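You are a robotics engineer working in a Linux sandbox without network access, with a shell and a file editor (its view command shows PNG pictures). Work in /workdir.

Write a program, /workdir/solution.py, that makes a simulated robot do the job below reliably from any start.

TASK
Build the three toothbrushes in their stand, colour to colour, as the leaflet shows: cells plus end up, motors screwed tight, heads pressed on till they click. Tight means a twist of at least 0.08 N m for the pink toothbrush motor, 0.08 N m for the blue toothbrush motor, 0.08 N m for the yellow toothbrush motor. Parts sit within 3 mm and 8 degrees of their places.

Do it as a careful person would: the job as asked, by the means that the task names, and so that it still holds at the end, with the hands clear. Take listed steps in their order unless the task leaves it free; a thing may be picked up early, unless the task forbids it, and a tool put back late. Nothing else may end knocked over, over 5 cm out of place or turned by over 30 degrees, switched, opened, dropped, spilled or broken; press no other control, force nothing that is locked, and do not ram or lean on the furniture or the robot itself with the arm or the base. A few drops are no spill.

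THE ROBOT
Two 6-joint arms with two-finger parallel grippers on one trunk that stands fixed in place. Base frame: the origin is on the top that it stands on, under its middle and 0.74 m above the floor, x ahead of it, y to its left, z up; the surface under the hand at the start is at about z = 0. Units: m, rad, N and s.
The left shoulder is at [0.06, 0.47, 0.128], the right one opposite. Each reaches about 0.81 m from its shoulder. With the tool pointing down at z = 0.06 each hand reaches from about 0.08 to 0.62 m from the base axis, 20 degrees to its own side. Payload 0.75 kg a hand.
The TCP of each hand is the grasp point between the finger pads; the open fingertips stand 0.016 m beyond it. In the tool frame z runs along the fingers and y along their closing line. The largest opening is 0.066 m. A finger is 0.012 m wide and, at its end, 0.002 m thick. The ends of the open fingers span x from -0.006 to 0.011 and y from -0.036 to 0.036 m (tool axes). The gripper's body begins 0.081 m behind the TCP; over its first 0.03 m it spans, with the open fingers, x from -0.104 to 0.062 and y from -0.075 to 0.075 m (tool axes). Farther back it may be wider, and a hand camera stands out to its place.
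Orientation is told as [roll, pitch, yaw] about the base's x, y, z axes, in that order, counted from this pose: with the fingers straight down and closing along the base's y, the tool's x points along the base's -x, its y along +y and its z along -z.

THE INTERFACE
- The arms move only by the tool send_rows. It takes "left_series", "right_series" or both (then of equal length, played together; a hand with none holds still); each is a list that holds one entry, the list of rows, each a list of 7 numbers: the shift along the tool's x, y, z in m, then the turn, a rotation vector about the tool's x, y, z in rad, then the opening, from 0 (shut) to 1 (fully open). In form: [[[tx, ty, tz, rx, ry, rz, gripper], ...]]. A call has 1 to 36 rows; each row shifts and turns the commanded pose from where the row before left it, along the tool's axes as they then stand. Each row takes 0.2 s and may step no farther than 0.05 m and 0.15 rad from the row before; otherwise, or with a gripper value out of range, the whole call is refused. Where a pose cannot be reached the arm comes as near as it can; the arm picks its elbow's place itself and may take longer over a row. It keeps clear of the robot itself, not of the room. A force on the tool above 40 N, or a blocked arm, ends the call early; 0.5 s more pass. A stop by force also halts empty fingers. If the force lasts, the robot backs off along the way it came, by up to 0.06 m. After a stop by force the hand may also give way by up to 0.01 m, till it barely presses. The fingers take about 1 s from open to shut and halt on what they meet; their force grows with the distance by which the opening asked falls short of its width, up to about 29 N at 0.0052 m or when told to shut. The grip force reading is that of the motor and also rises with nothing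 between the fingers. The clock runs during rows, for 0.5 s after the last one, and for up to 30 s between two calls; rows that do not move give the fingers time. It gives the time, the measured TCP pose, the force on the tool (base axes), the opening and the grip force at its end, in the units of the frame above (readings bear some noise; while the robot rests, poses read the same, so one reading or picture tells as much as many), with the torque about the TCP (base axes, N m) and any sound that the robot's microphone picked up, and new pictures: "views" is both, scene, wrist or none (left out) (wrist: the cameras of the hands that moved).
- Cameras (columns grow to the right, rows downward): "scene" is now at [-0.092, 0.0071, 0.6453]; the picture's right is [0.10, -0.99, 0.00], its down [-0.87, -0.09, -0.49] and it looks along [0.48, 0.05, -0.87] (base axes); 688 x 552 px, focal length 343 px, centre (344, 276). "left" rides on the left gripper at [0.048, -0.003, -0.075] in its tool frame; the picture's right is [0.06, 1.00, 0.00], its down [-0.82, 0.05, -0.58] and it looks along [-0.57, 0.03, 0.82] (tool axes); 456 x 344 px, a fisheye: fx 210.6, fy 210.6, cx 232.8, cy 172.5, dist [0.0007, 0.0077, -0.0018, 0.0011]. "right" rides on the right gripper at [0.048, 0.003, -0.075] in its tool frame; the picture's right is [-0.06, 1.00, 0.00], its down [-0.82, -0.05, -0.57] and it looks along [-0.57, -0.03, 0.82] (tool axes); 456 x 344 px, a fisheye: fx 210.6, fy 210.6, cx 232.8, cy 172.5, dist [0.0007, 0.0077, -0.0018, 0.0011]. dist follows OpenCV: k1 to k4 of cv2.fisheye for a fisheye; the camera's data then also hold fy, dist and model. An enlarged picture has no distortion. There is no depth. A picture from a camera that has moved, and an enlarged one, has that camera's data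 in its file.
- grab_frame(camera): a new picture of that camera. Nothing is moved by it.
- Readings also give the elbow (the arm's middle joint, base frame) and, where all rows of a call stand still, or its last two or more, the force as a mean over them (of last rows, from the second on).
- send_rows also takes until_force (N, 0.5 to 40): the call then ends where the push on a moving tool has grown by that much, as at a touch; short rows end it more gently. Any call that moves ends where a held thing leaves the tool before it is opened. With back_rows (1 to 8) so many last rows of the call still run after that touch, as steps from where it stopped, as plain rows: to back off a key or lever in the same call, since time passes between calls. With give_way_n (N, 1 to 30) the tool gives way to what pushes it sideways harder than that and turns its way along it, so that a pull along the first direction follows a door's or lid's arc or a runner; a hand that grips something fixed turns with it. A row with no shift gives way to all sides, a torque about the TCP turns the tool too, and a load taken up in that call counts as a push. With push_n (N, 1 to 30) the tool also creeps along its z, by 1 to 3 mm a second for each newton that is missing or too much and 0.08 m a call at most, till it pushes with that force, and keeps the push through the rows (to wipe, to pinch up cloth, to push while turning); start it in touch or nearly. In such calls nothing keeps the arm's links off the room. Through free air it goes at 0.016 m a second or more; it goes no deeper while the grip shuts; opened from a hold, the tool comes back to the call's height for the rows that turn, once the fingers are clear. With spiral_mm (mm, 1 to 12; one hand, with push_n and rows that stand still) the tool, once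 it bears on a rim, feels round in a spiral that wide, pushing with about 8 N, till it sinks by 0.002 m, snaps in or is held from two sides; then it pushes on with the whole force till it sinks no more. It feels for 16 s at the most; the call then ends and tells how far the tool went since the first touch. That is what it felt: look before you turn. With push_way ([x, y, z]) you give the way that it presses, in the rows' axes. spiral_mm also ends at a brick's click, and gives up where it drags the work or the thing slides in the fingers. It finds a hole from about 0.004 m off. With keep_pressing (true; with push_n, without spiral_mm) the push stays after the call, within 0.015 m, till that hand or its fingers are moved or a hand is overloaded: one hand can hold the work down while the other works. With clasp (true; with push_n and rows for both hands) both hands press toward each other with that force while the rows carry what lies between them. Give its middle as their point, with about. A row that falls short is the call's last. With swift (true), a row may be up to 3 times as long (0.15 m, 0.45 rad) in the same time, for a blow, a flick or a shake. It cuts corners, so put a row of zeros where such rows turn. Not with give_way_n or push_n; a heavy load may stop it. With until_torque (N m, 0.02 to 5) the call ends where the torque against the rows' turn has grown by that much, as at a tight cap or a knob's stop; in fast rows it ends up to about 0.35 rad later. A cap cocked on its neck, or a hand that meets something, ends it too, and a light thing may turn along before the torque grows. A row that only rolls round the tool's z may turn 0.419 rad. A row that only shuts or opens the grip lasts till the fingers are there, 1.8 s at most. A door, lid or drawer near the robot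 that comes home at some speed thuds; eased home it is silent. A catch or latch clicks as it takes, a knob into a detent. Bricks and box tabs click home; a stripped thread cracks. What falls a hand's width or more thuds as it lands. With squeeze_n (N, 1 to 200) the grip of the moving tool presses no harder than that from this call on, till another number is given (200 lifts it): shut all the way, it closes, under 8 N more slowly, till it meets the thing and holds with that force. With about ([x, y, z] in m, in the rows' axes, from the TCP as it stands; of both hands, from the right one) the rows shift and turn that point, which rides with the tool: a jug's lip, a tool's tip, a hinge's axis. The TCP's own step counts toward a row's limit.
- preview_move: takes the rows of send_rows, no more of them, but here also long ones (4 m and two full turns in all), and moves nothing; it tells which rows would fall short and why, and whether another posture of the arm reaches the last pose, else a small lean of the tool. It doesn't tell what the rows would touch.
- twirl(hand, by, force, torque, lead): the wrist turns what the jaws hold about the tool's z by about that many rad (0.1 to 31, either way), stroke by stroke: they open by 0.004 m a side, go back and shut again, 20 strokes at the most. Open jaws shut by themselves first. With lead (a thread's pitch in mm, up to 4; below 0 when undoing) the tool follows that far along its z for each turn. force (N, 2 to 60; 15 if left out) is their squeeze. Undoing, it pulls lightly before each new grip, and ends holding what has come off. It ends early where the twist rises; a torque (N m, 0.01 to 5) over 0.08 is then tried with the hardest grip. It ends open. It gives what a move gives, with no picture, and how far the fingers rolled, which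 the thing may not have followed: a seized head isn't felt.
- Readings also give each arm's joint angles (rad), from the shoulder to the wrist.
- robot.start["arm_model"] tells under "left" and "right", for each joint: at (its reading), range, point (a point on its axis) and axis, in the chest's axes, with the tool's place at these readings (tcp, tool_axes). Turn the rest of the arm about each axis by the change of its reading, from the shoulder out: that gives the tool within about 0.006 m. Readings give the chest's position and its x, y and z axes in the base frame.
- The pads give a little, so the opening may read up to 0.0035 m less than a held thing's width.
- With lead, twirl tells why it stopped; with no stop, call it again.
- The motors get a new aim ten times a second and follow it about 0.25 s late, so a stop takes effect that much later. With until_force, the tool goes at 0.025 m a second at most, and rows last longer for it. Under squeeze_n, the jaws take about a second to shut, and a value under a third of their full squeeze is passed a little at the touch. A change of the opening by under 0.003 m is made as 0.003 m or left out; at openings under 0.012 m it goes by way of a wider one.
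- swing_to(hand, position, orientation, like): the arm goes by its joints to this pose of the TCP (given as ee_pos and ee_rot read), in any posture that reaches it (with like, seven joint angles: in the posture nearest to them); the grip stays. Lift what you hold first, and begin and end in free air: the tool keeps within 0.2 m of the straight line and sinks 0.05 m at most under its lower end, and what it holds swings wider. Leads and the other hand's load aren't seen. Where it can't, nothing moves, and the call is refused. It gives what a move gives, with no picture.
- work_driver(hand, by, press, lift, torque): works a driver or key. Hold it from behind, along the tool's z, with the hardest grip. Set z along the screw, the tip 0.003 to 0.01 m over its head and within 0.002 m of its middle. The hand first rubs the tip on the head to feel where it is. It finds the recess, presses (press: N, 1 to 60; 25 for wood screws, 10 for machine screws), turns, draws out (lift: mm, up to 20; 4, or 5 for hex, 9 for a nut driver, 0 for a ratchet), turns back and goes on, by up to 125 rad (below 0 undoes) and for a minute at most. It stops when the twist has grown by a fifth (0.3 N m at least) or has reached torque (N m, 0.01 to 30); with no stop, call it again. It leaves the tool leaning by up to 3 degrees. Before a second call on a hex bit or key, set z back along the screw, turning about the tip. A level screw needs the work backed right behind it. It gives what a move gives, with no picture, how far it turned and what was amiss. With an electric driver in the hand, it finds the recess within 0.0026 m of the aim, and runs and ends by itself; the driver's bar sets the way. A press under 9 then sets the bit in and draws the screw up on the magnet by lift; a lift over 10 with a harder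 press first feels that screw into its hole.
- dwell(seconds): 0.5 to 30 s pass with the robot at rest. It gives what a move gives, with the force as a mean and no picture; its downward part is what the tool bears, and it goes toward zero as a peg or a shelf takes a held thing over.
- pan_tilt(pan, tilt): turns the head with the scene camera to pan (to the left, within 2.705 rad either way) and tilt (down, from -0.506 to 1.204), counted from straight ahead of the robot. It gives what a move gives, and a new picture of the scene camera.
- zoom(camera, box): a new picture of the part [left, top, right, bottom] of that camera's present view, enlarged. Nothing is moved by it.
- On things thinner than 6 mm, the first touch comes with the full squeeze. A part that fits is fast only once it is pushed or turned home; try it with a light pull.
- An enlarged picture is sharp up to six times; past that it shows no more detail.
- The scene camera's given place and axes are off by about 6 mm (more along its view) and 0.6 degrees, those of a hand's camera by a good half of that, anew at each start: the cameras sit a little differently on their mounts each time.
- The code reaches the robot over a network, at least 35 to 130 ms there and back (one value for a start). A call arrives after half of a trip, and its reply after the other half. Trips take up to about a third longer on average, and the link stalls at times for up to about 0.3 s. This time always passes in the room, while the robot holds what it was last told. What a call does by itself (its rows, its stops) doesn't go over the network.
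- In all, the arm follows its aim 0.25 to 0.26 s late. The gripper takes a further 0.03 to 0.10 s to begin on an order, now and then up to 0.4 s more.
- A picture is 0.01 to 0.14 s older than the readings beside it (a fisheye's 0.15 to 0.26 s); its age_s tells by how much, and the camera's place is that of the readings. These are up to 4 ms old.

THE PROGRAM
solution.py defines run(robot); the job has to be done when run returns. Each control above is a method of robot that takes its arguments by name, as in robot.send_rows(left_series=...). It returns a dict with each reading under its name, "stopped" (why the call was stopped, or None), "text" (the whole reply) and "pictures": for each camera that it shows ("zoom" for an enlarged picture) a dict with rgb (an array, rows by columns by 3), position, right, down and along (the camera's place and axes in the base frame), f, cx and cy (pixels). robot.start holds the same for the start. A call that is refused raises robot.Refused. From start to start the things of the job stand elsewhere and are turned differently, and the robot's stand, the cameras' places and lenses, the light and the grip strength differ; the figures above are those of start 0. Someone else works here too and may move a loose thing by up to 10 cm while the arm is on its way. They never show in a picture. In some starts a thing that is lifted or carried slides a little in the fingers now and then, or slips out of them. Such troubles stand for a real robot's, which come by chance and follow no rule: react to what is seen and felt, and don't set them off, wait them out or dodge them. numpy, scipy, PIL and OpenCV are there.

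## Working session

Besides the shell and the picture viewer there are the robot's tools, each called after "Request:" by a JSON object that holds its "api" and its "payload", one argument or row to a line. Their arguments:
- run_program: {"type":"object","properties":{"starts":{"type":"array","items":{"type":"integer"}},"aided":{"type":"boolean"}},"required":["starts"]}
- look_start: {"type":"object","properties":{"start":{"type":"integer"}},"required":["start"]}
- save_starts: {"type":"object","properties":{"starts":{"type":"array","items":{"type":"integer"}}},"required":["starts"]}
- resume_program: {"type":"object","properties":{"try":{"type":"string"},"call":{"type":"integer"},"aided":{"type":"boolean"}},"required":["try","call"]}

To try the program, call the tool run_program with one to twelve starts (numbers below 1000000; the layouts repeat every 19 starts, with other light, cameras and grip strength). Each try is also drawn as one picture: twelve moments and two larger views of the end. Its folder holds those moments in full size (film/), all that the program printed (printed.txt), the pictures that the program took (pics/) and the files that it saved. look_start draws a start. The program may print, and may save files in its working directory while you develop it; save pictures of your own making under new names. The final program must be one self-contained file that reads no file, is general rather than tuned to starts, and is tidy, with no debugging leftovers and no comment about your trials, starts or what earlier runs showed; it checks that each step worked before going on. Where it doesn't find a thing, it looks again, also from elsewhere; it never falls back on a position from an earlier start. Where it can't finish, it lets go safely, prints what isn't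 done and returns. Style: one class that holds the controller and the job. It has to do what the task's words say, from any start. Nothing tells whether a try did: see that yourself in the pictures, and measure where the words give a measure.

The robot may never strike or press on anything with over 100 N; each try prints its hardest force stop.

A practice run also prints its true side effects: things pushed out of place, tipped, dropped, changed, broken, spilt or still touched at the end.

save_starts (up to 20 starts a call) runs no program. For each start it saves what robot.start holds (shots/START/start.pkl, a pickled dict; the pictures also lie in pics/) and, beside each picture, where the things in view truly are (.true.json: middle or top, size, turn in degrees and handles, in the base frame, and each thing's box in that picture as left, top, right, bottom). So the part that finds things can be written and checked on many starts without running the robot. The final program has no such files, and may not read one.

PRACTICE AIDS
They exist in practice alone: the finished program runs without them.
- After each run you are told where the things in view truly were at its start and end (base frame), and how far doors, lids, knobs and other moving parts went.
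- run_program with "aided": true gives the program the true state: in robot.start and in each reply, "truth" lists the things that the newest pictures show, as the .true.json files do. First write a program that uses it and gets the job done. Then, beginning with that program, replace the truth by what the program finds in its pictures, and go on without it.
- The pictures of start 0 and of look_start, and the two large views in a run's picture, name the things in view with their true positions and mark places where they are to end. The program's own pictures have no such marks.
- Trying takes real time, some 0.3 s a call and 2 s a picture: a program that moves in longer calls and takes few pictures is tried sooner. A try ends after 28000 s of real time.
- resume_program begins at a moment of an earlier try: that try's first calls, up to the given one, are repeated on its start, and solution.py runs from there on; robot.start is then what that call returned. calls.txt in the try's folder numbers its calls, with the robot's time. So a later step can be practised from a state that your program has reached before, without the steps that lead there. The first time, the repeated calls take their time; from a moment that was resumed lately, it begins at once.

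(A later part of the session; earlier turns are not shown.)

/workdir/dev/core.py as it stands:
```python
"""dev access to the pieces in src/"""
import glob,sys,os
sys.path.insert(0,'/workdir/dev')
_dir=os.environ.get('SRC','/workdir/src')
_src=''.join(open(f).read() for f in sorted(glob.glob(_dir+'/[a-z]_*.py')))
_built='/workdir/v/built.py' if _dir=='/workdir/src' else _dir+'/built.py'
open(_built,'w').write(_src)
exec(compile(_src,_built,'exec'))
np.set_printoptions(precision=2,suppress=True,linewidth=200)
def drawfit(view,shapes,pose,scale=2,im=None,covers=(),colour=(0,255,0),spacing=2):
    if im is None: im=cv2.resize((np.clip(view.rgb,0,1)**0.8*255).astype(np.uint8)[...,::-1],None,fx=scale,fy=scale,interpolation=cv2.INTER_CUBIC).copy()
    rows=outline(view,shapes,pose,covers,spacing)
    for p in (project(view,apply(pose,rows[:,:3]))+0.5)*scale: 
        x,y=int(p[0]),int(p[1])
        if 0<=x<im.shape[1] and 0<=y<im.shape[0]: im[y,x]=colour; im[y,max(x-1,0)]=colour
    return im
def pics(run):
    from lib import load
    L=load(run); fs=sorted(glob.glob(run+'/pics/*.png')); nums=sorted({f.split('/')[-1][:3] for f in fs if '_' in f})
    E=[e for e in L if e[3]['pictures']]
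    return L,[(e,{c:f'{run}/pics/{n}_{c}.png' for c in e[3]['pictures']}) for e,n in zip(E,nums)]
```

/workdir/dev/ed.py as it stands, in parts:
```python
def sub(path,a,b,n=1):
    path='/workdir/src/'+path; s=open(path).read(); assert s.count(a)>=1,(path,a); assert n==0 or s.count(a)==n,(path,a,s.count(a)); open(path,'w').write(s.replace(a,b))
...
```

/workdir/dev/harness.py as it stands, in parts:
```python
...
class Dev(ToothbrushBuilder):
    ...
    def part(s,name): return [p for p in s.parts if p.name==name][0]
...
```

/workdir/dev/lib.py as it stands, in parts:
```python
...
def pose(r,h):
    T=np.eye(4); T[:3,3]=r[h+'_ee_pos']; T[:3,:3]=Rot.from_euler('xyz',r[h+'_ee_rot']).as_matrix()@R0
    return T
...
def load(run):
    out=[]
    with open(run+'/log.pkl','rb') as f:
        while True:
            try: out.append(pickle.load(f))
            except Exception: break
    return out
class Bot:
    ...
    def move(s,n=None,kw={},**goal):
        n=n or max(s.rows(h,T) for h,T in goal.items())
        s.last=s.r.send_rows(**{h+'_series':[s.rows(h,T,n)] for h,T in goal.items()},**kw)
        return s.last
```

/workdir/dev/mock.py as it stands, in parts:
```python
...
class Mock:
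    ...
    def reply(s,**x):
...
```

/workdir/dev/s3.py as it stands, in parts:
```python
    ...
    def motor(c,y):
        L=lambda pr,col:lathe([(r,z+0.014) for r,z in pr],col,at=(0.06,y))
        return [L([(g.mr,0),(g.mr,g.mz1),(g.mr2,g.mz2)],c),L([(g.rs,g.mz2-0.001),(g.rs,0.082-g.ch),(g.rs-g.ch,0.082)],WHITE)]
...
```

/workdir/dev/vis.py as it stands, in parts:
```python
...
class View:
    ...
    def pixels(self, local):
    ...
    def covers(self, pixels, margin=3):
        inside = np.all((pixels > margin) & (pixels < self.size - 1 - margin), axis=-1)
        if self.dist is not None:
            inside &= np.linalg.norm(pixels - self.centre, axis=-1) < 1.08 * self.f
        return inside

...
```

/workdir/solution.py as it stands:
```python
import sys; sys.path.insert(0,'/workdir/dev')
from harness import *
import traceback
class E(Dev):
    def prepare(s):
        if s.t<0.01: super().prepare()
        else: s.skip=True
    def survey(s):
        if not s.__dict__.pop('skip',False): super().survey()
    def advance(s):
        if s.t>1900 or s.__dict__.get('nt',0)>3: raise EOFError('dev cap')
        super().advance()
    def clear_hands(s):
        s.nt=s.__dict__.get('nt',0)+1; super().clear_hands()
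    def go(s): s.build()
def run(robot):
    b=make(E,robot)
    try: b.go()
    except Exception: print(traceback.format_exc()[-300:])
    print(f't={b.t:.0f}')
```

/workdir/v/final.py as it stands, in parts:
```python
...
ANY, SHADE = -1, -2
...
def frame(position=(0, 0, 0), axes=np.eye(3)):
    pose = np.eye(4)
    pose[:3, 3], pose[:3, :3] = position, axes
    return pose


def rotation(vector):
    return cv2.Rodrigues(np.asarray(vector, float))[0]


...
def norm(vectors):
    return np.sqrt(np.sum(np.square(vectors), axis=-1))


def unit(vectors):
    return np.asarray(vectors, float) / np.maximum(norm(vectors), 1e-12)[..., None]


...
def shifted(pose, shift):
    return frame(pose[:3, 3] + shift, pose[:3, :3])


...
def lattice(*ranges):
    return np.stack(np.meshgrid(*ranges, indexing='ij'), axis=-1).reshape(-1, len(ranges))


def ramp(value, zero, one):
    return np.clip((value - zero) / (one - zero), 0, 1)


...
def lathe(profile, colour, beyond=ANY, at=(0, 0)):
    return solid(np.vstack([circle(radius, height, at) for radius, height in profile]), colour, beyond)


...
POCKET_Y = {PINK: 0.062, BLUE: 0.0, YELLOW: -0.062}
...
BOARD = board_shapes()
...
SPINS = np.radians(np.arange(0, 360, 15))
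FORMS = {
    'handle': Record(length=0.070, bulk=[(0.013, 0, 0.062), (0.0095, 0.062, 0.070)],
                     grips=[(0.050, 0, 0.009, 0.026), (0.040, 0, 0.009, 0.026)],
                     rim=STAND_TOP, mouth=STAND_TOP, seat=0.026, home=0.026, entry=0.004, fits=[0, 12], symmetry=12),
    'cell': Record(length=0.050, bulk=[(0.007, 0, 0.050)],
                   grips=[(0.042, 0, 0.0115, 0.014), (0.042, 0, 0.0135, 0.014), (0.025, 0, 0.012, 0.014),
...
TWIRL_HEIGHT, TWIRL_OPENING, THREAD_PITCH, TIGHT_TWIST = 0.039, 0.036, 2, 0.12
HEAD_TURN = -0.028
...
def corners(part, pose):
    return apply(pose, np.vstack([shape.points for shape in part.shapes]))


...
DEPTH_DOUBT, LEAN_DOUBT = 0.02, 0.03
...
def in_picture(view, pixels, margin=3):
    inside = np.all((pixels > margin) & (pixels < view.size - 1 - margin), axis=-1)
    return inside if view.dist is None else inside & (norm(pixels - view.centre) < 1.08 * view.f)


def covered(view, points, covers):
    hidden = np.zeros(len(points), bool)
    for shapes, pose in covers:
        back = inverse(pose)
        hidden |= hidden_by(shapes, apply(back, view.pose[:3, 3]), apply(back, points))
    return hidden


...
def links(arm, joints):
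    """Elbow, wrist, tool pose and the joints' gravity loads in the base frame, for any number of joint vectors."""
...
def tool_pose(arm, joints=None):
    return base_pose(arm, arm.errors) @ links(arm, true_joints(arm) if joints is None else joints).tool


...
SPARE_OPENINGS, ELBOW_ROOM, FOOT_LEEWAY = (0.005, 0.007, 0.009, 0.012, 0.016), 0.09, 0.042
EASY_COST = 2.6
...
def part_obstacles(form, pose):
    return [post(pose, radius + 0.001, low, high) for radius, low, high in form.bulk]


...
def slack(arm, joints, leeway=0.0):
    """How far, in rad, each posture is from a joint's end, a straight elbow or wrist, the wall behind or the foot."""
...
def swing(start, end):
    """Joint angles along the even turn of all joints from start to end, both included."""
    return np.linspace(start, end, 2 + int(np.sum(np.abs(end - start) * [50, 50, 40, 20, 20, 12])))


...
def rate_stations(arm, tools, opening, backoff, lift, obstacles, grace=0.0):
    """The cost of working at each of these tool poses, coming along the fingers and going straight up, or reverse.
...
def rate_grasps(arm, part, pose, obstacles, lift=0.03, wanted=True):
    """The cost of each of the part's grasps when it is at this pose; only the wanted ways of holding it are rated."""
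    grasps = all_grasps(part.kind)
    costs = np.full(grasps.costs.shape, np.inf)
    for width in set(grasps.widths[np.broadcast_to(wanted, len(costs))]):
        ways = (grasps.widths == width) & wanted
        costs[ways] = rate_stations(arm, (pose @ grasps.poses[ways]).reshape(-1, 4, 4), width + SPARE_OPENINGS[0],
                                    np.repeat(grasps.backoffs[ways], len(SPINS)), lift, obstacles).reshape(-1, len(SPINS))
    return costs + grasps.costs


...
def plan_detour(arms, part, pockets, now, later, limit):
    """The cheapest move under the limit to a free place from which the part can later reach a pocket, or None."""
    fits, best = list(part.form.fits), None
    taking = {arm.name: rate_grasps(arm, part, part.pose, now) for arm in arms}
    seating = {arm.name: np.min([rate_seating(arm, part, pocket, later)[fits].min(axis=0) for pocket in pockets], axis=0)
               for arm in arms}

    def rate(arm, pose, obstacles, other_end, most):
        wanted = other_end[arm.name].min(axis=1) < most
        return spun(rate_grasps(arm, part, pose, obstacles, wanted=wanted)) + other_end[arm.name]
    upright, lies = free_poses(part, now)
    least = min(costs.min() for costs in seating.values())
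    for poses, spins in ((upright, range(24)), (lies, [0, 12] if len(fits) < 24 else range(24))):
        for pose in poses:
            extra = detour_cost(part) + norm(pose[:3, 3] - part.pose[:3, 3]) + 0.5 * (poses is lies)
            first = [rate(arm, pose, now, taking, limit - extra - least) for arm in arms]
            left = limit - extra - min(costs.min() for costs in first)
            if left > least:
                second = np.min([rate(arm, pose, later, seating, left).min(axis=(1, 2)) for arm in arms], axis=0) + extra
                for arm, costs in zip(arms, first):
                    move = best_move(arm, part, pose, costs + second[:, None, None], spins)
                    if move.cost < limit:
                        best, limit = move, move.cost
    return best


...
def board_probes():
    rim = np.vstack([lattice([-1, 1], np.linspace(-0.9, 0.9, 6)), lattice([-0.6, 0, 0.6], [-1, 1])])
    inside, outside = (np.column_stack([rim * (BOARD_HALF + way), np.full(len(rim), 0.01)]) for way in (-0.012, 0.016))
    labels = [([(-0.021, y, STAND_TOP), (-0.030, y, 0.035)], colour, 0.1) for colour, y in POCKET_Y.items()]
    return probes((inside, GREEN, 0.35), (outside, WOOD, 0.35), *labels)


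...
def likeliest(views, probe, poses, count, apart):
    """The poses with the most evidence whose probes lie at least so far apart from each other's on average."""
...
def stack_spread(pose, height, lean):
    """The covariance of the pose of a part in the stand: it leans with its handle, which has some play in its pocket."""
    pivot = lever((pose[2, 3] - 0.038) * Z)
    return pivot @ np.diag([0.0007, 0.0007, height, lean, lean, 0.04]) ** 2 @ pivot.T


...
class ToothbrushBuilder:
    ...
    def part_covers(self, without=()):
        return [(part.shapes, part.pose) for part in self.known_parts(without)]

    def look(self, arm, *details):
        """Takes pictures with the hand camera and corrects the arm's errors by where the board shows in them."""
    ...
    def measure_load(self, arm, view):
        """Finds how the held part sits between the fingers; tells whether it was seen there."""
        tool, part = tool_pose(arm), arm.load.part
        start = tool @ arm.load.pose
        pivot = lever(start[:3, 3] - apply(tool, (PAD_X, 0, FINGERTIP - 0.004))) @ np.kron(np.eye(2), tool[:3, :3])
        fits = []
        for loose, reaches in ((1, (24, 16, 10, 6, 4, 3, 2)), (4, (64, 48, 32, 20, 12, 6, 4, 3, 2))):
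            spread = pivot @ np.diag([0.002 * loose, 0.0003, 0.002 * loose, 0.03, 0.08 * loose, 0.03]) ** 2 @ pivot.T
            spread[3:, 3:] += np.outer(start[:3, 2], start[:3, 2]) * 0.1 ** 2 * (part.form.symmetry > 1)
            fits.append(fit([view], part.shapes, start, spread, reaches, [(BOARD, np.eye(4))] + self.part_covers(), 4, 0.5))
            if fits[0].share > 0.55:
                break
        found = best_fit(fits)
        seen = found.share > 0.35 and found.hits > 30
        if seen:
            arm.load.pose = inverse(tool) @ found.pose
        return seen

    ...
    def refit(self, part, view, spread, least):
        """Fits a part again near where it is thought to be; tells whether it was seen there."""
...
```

```bash
cd /workdir; cat dev/make.py; cat dev/ed.py; awk 'length>120 {print FILENAME":"FNR": "$0}' src/*.py | grep -v "self.trace"
```

```text
"""builds the tidy single file v/final.py from src/"""
import ast,glob,collections
src=''.join(open(f).read() for f in sorted(glob.glob('/workdir/src/[a-z]_*.py')))
lines=src.split('\n'); drop=set()
for n in ast.walk(ast.parse(src)):
    if isinstance(n,ast.Expr) and isinstance(n.value,ast.Call) and isinstance(n.value.func,ast.Attribute) and n.value.func.attr=='trace' and getattr(n.value.func.value,'id','')=='self':
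        drop|=set(range(n.lineno-1,n.end_lineno))
out='\n'.join(l for i,l in enumerate(lines) if i not in drop)
open('/workdir/v/final.py','w').write(out); tree=ast.parse(out)
used=collections.Counter(n.id if isinstance(n,ast.Name) else n.attr for n in ast.walk(tree) if isinstance(n,(ast.Name,ast.Attribute)) and isinstance(n.ctx,ast.Load))
for n in ast.walk(tree):
    if isinstance(n,ast.FunctionDef):
        if not used[n.name] and n.name not in('run','__init__'): print('unused function',n.name)
        loads={m.id for m in ast.walk(n) if isinstance(m,ast.Name) and isinstance(m.ctx,ast.Load)}
        for v in {m.id for m in ast.walk(n) if isinstance(m,ast.Name) and isinstance(m.ctx,ast.Store)}|{a.arg for a in n.args.args}:
            if v not in loads and v not in('_','self'): print('unused local',n.name,v)
for n in tree.body:
    if isinstance(n,ast.Assign):
        for m in ast.walk(n):
            if isinstance(m,ast.Name) and isinstance(m.ctx,ast.Store) and not used[m.id]: print('unused constant',m.id)
for n in ast.walk(tree):
    if isinstance(n,ast.Call) and getattr(n.func,'id','')=='Record':
        for k in n.keywords:
            if not used[k.arg]: print('unused field',k.arg)
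L=out.split('\n'); print(len(L),'lines; over 120:',sum(len(l)>120 for l in L),'over 130:',sum(len(l)>130 for l in L),'max',max(map(len,L)))
def sub(path,a,b,n=1):
    path='/workdir/src/'+path; s=open(path).read(); assert s.count(a)>=1,(path,a); assert n==0 or s.count(a)==n,(path,a,s.count(a)); open(path,'w').write(s.replace(a,b))
A,B,C,D,E,F,G,H,I='a_geometry.py b_things.py c_vision.py d_arm.py e_plan.py f_search.py g_control.py h_handling.py i_job.py'.split()
src/b_things.py:71:                    grips=[(0.0045, 0, 0.0135, 0.018), (0.0045, -0.0024, 0.0135, 0.018), (0.0045, 0.0024, 0.0135, 0.018)],
src/c_vision.py:172:     return Record(pose=pose, information=information, hits=hits, expected=expected, share=hits / max(expected, 1), middle=middle)
src/c_vision.py:180:     doubt[:3, :3], doubt[3:, 3:] = DEPTH_DOUBT ** 2 * np.outer(ray, ray), LEAN_DOUBT ** 2 * (np.eye(3) - np.outer(*unit([ray, ray])))
src/d_arm.py:148:     gain = arm.spread @ slopes.T @ np.linalg.solve(np.eye(6) + information @ slopes @ arm.spread @ slopes.T, information)
src/e_plan.py:32:     balls += [(x, y, z, 0.021) for x, z in ((-0.072, -0.104), (-0.090, -0.098), (-0.088, -0.118)) for y in (-0.01, 0.01)]
src/e_plan.py:111:     points = links(arm, joints).tool[..., None, :3, :] @ np.array([(-0.007, 0, -0.114, 1), (-0.11, 0, -0.133, 1)])[..., None]
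src/e_plan.py:140:     good = (slack(arm, way[1:]) > min(slack(arm, joints), 0.05) - 0.05) & (np.abs(np.diff(way, axis=0)).max(axis=1) < 0.3)
src/e_plan.py:146:     return np.vstack([way, swing(way[-1], way[-1] + turn * 0.1 * (height - reached) / max(further - reached, 0.02))[1:]])
src/e_plan.py:189:     """Ways to try: how high to rise from the start, the postures to pass, and from how high to come down to the goal."""
src/e_plan.py:191:     levels = [heights.min(), *(heights.max() + np.array([0, 0.03, 0.06, 0.10])), *np.arange(heights.max() + 0.15, 0.35, 0.05)]
src/e_plan.py:226:     """The posture from which the hand camera, looking as steeply as it can, sees the target past the fingers, or None."""
src/e_plan.py:238:     """The tool's pose in the part's frame: unless it is rolled, the pads close across the part's axis at this height."""
src/e_plan.py:258:     return Record(poses=poses, widths=widths, backoffs=np.maximum(0.04, 0.022 + (form.length - heights) * np.cos(leans)),
src/e_plan.py:285:         tips[usable], clear[usable] = np.minimum(tips[usable], gap[:, :18].min(1)), np.minimum(clear[usable], gap[:, 18:].min(1))
src/e_plan.py:288:     cost = (0.7 * tilt ** 2 + 2 * ways[0, :, 2, 1] ** 2 + ramp(room, 0.3, 0) ** 2 + 1.5 * ramp(near_foot, 0.005, -FOOT_LEEWAY)
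src/e_plan.py:304:                                     np.repeat(grasps.backoffs[ways], len(SPINS)), lift, obstacles).reshape(-1, len(SPINS))
src/e_plan.py:311:     clear = [gaps(*arm_balls(arm, joints, hand_balls(width + spare)), obstacles).min(axis=0) for spare in SPARE_OPENINGS]
src/e_plan.py:312:     return width + max(spare for spare, gap in zip(SPARE_OPENINGS, clear) if np.all(gap > np.minimum(clear[0] - 0.0003, 0.003)))
src/e_plan.py:324:     return Record(arm=arm, part=part, cost=costs[fits].min(), grasp=grasps.poses[way, turn], backoff=grasps.backoffs[way],
src/e_plan.py:341:                             taking + rate_seating(arm, part, pocket, obstacles), part.form.fits, pocket) for pocket in pockets]
src/e_plan.py:369:     seating = {arm.name: np.min([rate_seating(arm, part, pocket, later)[fits].min(axis=0) for pocket in pockets], axis=0)
src/e_plan.py:383:                 second = np.min([rate(arm, pose, later, seating, left).min(axis=(1, 2)) for arm in arms], axis=0) + extra
src/e_plan.py:396:     costs = rate_stations(arm, goals @ inverse(load.pose), load.width + SPARE_OPENINGS[0], np.full(len(goals), load.backoff),
src/f_search.py:31:     outside = np.vstack([lattice([-0.012], np.linspace(-0.2, 0.2, 9), [0]), lattice([0.01, 0.04], [-0.225, 0.225], [0])])
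src/f_search.py:116:     fits = [fit([view], BOARD, pose, spread, (16, 10, 6, 3, 2)) for pose in likeliest([view], board_probes(), poses, 3, 0.02)]
src/f_search.py:134:     """Heaps of the parts' colours that are far larger than any part, as circles (middle, radius, colour) that fill them."""
src/f_search.py:169:     """The covariance of the pose of a part in the stand: it leans with its handle, which has some play in its pocket."""
src/f_search.py:201:     columns, rows = np.rint(pixels[in_picture(view, pixels) & ~covered(view, points, view.covers + covers)]).astype(int).T
src/g_control.py:114:         """Brings the held part's foot, at about this height, onto the arc on which the shoulder lowers it to the mouth."""
src/g_control.py:150:         """Whether the robot lets the hand work at this pose; it is asked where the pose lies near the arm's own foot."""
src/g_control.py:183:         """Finds the board with the scene camera or, failing that, with a hand's; gives the scene camera's views of the work."""
src/g_control.py:269:             fits.append(fit([view], part.shapes, start, spread, reaches, [(BOARD, np.eye(4))] + self.part_covers(), 4, 0.5))
src/g_control.py:289:                    at=apply(found.pose @ over_handle(stack[-1]), stack[-1].form.length * Z) * 1000, axis=found.pose[:2, 2] * 1000)
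src/g_control.py:295:         found = best_fit([fit_near(view, part.shapes, part.pose, spread, (*wide, 12, 6, 4, 3, 2), covers, 0.3 if loose else 0.5)
src/g_control.py:323:         self.surroundings = [prism(pose @ LEAFLET_FACE @ frame((0.149, 0, -0.04)), (0.149, 0.21, 0.04)) for _, pose in covers]
src/g_control.py:327:             covers.append(([lathe([(radius, 0), (radius, 0.3 * radius), (0.5 * radius, 0.8 * radius)], ANY)], frame([*middle, 0])))
src/h_handling.py:63:         """Lowers the held part straight to the goal or till it clicks; where it sticks, the next of the forces is used."""
src/h_handling.py:171:         goal = shifted(move.goal, (form.mouth - form.seat) * Z) @ frame(axes=rotation(HEAD_TURN * Z * (part.kind == 'head')))
src/h_handling.py:202:             if self.refit(part, view, stack_spread(seat, 0.002, 0.01), 0.35) and norm((part.pose - seat)[:3, 3]) < 0.003:
src/h_handling.py:221:             if not self.refit(motor, self.look(arm, corners(motor, motor.pose))[-1], stack_spread(motor.pose, 0.002, 0.01), 0.4):
src/h_handling.py:235:             motor.pose[2, 3] = max(motor.pose[2, 3] - reply['fingers rolled'] * THREAD_PITCH / 2000 / np.pi, motor.form.home)
src/i_job.py:10:         seats = [(kind, pocket) for pocket in POCKET_Y for kind in earlier + [part.kind] * (part.colour not in (pocket, PURPLE))]
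src/i_job.py:12:                 + [piece for kind, pocket in seats for piece in part_obstacles(FORMS[kind], over_pocket(pocket, FORMS[kind].home))])
src/i_job.py:55:                 if move.cost > EASY_COST and min(rate_grasps(arm, part, part.pose, now).min() for arm in self.arms) < taking - 0.3:
```

```bash
cd /workdir; cp v/final.py v/final_before_wrap.py; cp -r src v/src_031pre; cat > dev/e_wrap.py <<'EOF'
from ed import *
def wrap(f, before, after, indent):
    sub(f, before + ' ' + after, before + '\n' + ' ' * indent + after)
wrap(B, "(0.0045, -0.0024, 0.0135, 0.018),", "(0.0045, 0.0024, 0.0135, 0.018)],", 26)
wrap(C, "share=hits / max(expected, 1),", "middle=middle)", 18)
sub(C, "    doubt[:3, :3], doubt[3:, 3:] = DEPTH_DOUBT ** 2 * np.outer(ray, ray), LEAN_DOUBT ** 2 * (np.eye(3) - np.outer(*unit([ray, ray])))",
       "    doubt[:3, :3] = DEPTH_DOUBT ** 2 * np.outer(ray, ray)\n    doubt[3:, 3:] = LEAN_DOUBT ** 2 * (np.eye(3) - np.outer(*unit([ray, ray])))")
sub(D, "    gain = arm.spread @ slopes.T @ np.linalg.solve(np.eye(6) + information @ slopes @ arm.spread @ slopes.T, information)",
       "    weight = np.linalg.solve(np.eye(6) + information @ slopes @ arm.spread @ slopes.T, information)\n    gain = arm.spread @ slopes.T @ weight")
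wrap(E, "(-0.088, -0.118))", "for y in (-0.01, 0.01)]", 14)
sub(E, "    points = links(arm, joints).tool[..., None, :3, :] @ np.array([(-0.007, 0, -0.114, 1), (-0.11, 0, -0.133, 1)])[..., None]",
       "    body_and_camera = np.array([(-0.007, 0, -0.114, 1), (-0.11, 0, -0.133, 1)])\n    points = links(arm, joints).tool[..., None, :3, :] @ body_and_camera[..., None]")
sub(E, "    good = (slack(arm, way[1:]) > min(slack(arm, joints), 0.05) - 0.05) & (np.abs(np.diff(way, axis=0)).max(axis=1) < 0.3)",
       "    smooth = np.abs(np.diff(way, axis=0)).max(axis=1) < 0.3\n    good = smooth & (slack(arm, way[1:]) > min(slack(arm, joints), 0.05) - 0.05)")
sub(E, "    return np.vstack([way, swing(way[-1], way[-1] + turn * 0.1 * (height - reached) / max(further - reached, 0.02))[1:]])",
       "    end = way[-1] + turn * 0.1 * (height - reached) / max(further - reached, 0.02)\n    return np.vstack([way, swing(way[-1], end)[1:]])")
sub(E, "Ways to try: how high to rise from the start, the postures to pass, and from how high to come down to the goal.",
       "Ways to try: how high to rise from the start, the postures to pass, and how far to come down to the goal.")
wrap(E, "*(heights.max() + np.array([0, 0.03, 0.06, 0.10])),", "*np.arange(heights.max() + 0.15, 0.35, 0.05)]", 14)
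sub(E, "The posture from which the hand camera, looking as steeply as it can, sees the target past the fingers, or None.",
       "The posture from which the hand camera sees the target past the fingers as steeply as it can, or None.")
sub(E, "The tool's pose in the part's frame: unless it is rolled, the pads close across the part's axis at this height.",
       "The tool's pose in the part's frame: unless it is rolled, the pads close across the axis at this height.")
sub(E, "    return Record(poses=poses, widths=widths, backoffs=np.maximum(0.04, 0.022 + (form.length - heights) * np.cos(leans)),\n                  costs=(ranks + blind)[:, None] + askew + past_bristles)",
       "    return Record(poses=poses, widths=widths, costs=(ranks + blind)[:, None] + askew + past_bristles,\n                  backoffs=np.maximum(0.04, 0.022 + (form.length - heights) * np.cos(leans)))")
sub(E, "        tips[usable], clear[usable] = np.minimum(tips[usable], gap[:, :18].min(1)), np.minimum(clear[usable], gap[:, 18:].min(1))",
       "        tips[usable] = np.minimum(tips[usable], gap[:, :18].min(1))\n        clear[usable] = np.minimum(clear[usable], gap[:, 18:].min(1))")
sub(E, "ramp(room, 0.3, 0) ** 2 + 1.5 * ramp(near_foot, 0.005, -FOOT_LEEWAY)\n            + 2 * ramp(tips, 0.004, 0) ** 2 + 3 * ramp(clear, 0.01, -0.002) ** 2\n            + 0.03",
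       "ramp(room, 0.3, 0) ** 2\n            + 1.5 * ramp(near_foot, 0.005, -FOOT_LEEWAY) + 2 * ramp(tips, 0.004, 0) ** 2\n            + 3 * ramp(clear, 0.01, -0.002) ** 2 + 0.03")
sub(E, """        costs[ways] = rate_stations(arm, (pose @ grasps.poses[ways]).reshape(-1, 4, 4), width + SPARE_OPENINGS[0],
                                    np.repeat(grasps.backoffs[ways], len(SPINS)), lift, obstacles).reshape(-1, len(SPINS))""",
       """        tools, backoffs = (pose @ grasps.poses[ways]).reshape(-1, 4, 4), np.repeat(grasps.backoffs[ways], len(SPINS))
        rated = rate_stations(arm, tools, width + SPARE_OPENINGS[0], backoffs, lift, obstacles)
        costs[ways] = rated.reshape(-1, len(SPINS))""")
wrap(E, "obstacles).min(axis=0)", "for spare in SPARE_OPENINGS]", 13)
wrap(E, "zip(SPARE_OPENINGS, clear)", "if np.all(gap > np.minimum(clear[0] - 0.0003, 0.003)))", 23)
sub(E, """grasp=grasps.poses[way, turn], backoff=grasps.backoffs[way],
                  width=grasps.widths[way], goal=goal @ frame(axes=rotation(SPINS[fits[spin]] * Z)), pocket=pocket)""",
       """grasp=grasps.poses[way, turn],
                  backoff=grasps.backoffs[way], width=grasps.widths[way],
                  goal=goal @ frame(axes=rotation(SPINS[fits[spin]] * Z)), pocket=pocket)""")
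wrap(E, "part.form.fits, pocket)", "for pocket in pockets]", 18)
sub(E, """[fits].min(axis=0) for pocket in pockets], axis=0)
               for arm in arms}""", """[fits].min(axis=0)
                                 for pocket in pockets], axis=0) for arm in arms}""")
sub(E, """                second = np.min([rate(arm, pose, later, seating, left).min(axis=(1, 2)) for arm in arms], axis=0) + extra
""", """                second = np.min([rate(arm, pose, later, seating, left).min(axis=(1, 2)) for arm in arms], axis=0)
""")
sub(E, "costs + second[:, None, None], spins)", "costs + (second + extra)[:, None, None], spins)")
sub(E, """load.width + SPARE_OPENINGS[0], np.full(len(goals), load.backoff),
                          0.03, obstacles) + 3 * norm(goals[:, :2, 3] - tool_pose(arm)[:2, 3])""",
       """load.width + SPARE_OPENINGS[0],
                          np.full(len(goals), load.backoff), 0.03, obstacles)
    costs += 3 * norm(goals[:, :2, 3] - tool_pose(arm)[:2, 3])""")
wrap(F, "lattice([-0.012], np.linspace(-0.2, 0.2, 9), [0]),", "lattice([0.01, 0.04]", 25)
wrap(F, "(16, 10, 6, 3, 2))", "for pose in likeliest([view], board_probes()", 12)
sub(F, "Heaps of the parts' colours that are far larger than any part, as circles (middle, radius, colour) that fill them.",
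       "Heaps in the parts' colours but far larger than any part, as circles (middle, radius, colour) that fill them.")
sub(F, "The covariance of the pose of a part in the stand: it leans with its handle, which has some play in its pocket.",
       "The covariance of the pose of a part in the stand: it leans with its handle, which has play in its pocket.")
sub(F, "    columns, rows = np.rint(pixels[in_picture(view, pixels) & ~covered(view, points, view.covers + covers)]).astype(int).T",
       "    visible = in_picture(view, pixels) & ~covered(view, points, view.covers + covers)\n    columns, rows = np.rint(pixels[visible]).astype(int).T")
sub(G, "Brings the held part's foot, at about this height, onto the arc on which the shoulder lowers it to the mouth.",
       "Brings the held part's foot, near this height, onto the arc on which the shoulder lowers it to the mouth.")
sub(G, "Whether the robot lets the hand work at this pose; it is asked where the pose lies near the arm's own foot.",
       "Whether the robot lets the hand work at this pose; it is asked if the pose is near the arm's own foot.")
sub(G, "Finds the board with the scene camera or, failing that, with a hand's; gives the scene camera's views of the work.",
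       "Finds the board with the scene camera or else with a hand's; gives the scene camera's views of the work.")
sub(G, "        fits = []\n        for loose, reaches", "        fits, covers = [], [(BOARD, np.eye(4))] + self.part_covers()\n        for loose, reaches")
sub(G, "start, spread, reaches, [(BOARD, np.eye(4))] + self.part_covers(), 4, 0.5))", "start, spread, reaches, covers, 4, 0.5))")
sub(G, """(*wide, 12, 6, 4, 3, 2), covers, 0.3 if loose else 0.5)
                          for wide in""", """(*wide, 12, 6, 4, 3, 2), covers,
                                   0.3 if loose else 0.5) for wide in""")
wrap(G, "(0.149, 0.21, 0.04))", "for _, pose in covers]", 29)
sub(G, "            covers.append(([lathe([(radius, 0), (radius, 0.3 * radius), (0.5 * radius, 0.8 * radius)], ANY)], frame([*middle, 0])))",
       "            heap = lathe([(radius, 0), (radius, 0.3 * radius), (0.5 * radius, 0.8 * radius)], ANY)\n            covers.append(([heap], frame([*middle, 0])))")
sub(H, "Lowers the held part straight to the goal or till it clicks; where it sticks, the next of the forces is used.",
       "Lowers the held part straight to the goal or till it clicks; where it sticks, the next force is used.")
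sub(H, "        goal = shifted(move.goal, (form.mouth - form.seat) * Z) @ frame(axes=rotation(HEAD_TURN * Z * (part.kind == 'head')))",
       "        turn = frame(axes=rotation(HEAD_TURN * Z * (part.kind == 'head')))\n        goal = shifted(move.goal, (form.mouth - form.seat) * Z) @ turn")
sub(H, "            if self.refit(part, view, stack_spread(seat, 0.002, 0.01), 0.35) and norm((part.pose - seat)[:3, 3]) < 0.003:",
       "            seen = self.refit(part, view, stack_spread(seat, 0.002, 0.01), 0.35)\n            if seen and norm((part.pose - seat)[:3, 3]) < 0.003:")
sub(H, "            if not self.refit(motor, self.look(arm, corners(motor, motor.pose))[-1], stack_spread(motor.pose, 0.002, 0.01), 0.4):",
       "            view = self.look(arm, corners(motor, motor.pose))[-1]\n            if not self.refit(motor, view, stack_spread(motor.pose, 0.002, 0.01), 0.4):")
sub(H, "            motor.pose[2, 3] = max(motor.pose[2, 3] - reply['fingers rolled'] * THREAD_PITCH / 2000 / np.pi, motor.form.home)",
       "            sunk = reply['fingers rolled'] * THREAD_PITCH / 2000 / np.pi\n            motor.pose[2, 3] = max(motor.pose[2, 3] - sunk, motor.form.home)")
wrap(I, "for pocket in POCKET_Y", "for kind in earlier + [part.kind]", 17)
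wrap(I, "for kind, pocket in seats", "for piece in part_obstacles(FORMS[kind]", 19)
EOF
cd dev && python3 e_wrap.py; cd ..; sed -n 45,62p src/i_job.py; tail -c 200 src/e_plan.py | cat -A | tail -4; head -c 300 src/f_search.py; tail -c 100 src/f_search.py | cat -A
```

```text
        part = move.part
        return plan_detour(self.arms, part, self.open_pockets(part), self.obstacles([part]), self.obstacles_later(part),
                           min(move.cost - 0.3, 15))

    def choose_move(self, kind):
        """The next move of this step, or None. A part that the work would shut in is first laid out in the open."""
        loose = [part for part in self.known_parts() if part.pocket is None]
        for part in loose:
            self.widen_choice(part)
            if part.kind != kind:
                move, taking = plan_direct(self.arms, part, self.open_pockets(part), self.obstacles_later(part))
                now = self.obstacles([part])
                if move.cost > EASY_COST and min(rate_grasps(arm, part, part.pose, now).min() for arm in self.arms) < taking - 0.3:
                    move = self.detour(move)
                    if move:
                        return move
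        move = self.best_order([part for part in loose if part.kind == kind]).move
        if move and move.cost > EASY_COST:
als), load.backoff), 0.03, obstacles)$
    costs += 3 * norm(goals[:, :2, 3] - tool_pose(arm)[:2, 3])$
    return Record(arm=arm, part=part, cost=costs.min(), goal=goals[np.argmin(costs)], pocket=None)$
# ---------------------------------------------------------------------------------------------------------------------
# Searching: points of known colour are tried at many poses, and the best poses are fitted to the edges

# Each round of a search asks less: the least share of a fit, the number ofum(seen > 0.7) > len(seen)$
$
$
def best_fit(fits):$
    return max(fits, key=lambda found: found.hits)$
```

```bash
cd /workdir; cat > dev/e_wrap2.py <<'EOF'
from ed import *
sub(I, """                if move.cost > EASY_COST and min(rate_grasps(arm, part, part.pose, now).min() for arm in self.arms) < taking - 0.3:
""", """                if move.cost > EASY_COST and any(rate_grasps(arm, part, part.pose, now).min() < taking - 0.3
                                                 for arm in self.arms):
""")
for f in (E, F):
    open('/workdir/src/' + f, 'a').write('\n\n')
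EOF
cd dev && python3 e_wrap2.py; cd ..; python3 dev/make.py; awk 'length>120 {print FNR": "$0}' v/final.py; grep -n -B3 -A3 "^# ------" v/final.py | grep -c . ; python3 -m pyflakes v/final.py 2>&1 | head; python3 -m pycodestyle --max-line-length=120 v/final.py 2>&1 | head
export OMP_NUM_THREADS=1; (python3 dev/mock.py full 3 > /tmp/m3.txt 2>&1 &) ; python3 dev/mock.py full 10 > /tmp/m10.txt 2>&1; sleep 15; tail -n 3 /tmp/m3.txt; tail -n 3 /tmp/m10.txt
```

```text
2055 lines; over 120: 0 over 130: 0 max 120
63
python3.13: No module named pyflakes
python3.13: No module named pycodestyle
All three toothbrushes are built.
3 t=950 calls=349 pics=124 cpu=107 done=15 moves=15 worst=[1.63 2.01 2.16 2.66]
All three toothbrushes are built.
10 t=954 calls=358 pics=130 cpu=111 done=15 moves=16 worst=[1.89 2.29 2.55 2.94]
```

```bash
cd /workdir; cp v/final.py solution.py; cp -r src v/src_031; cp v/final.py v/final_031.py; python3 -c "import solution; print(solution.run)"
```

```text
<function run at 0x7f4f0c4dd4e0>
```

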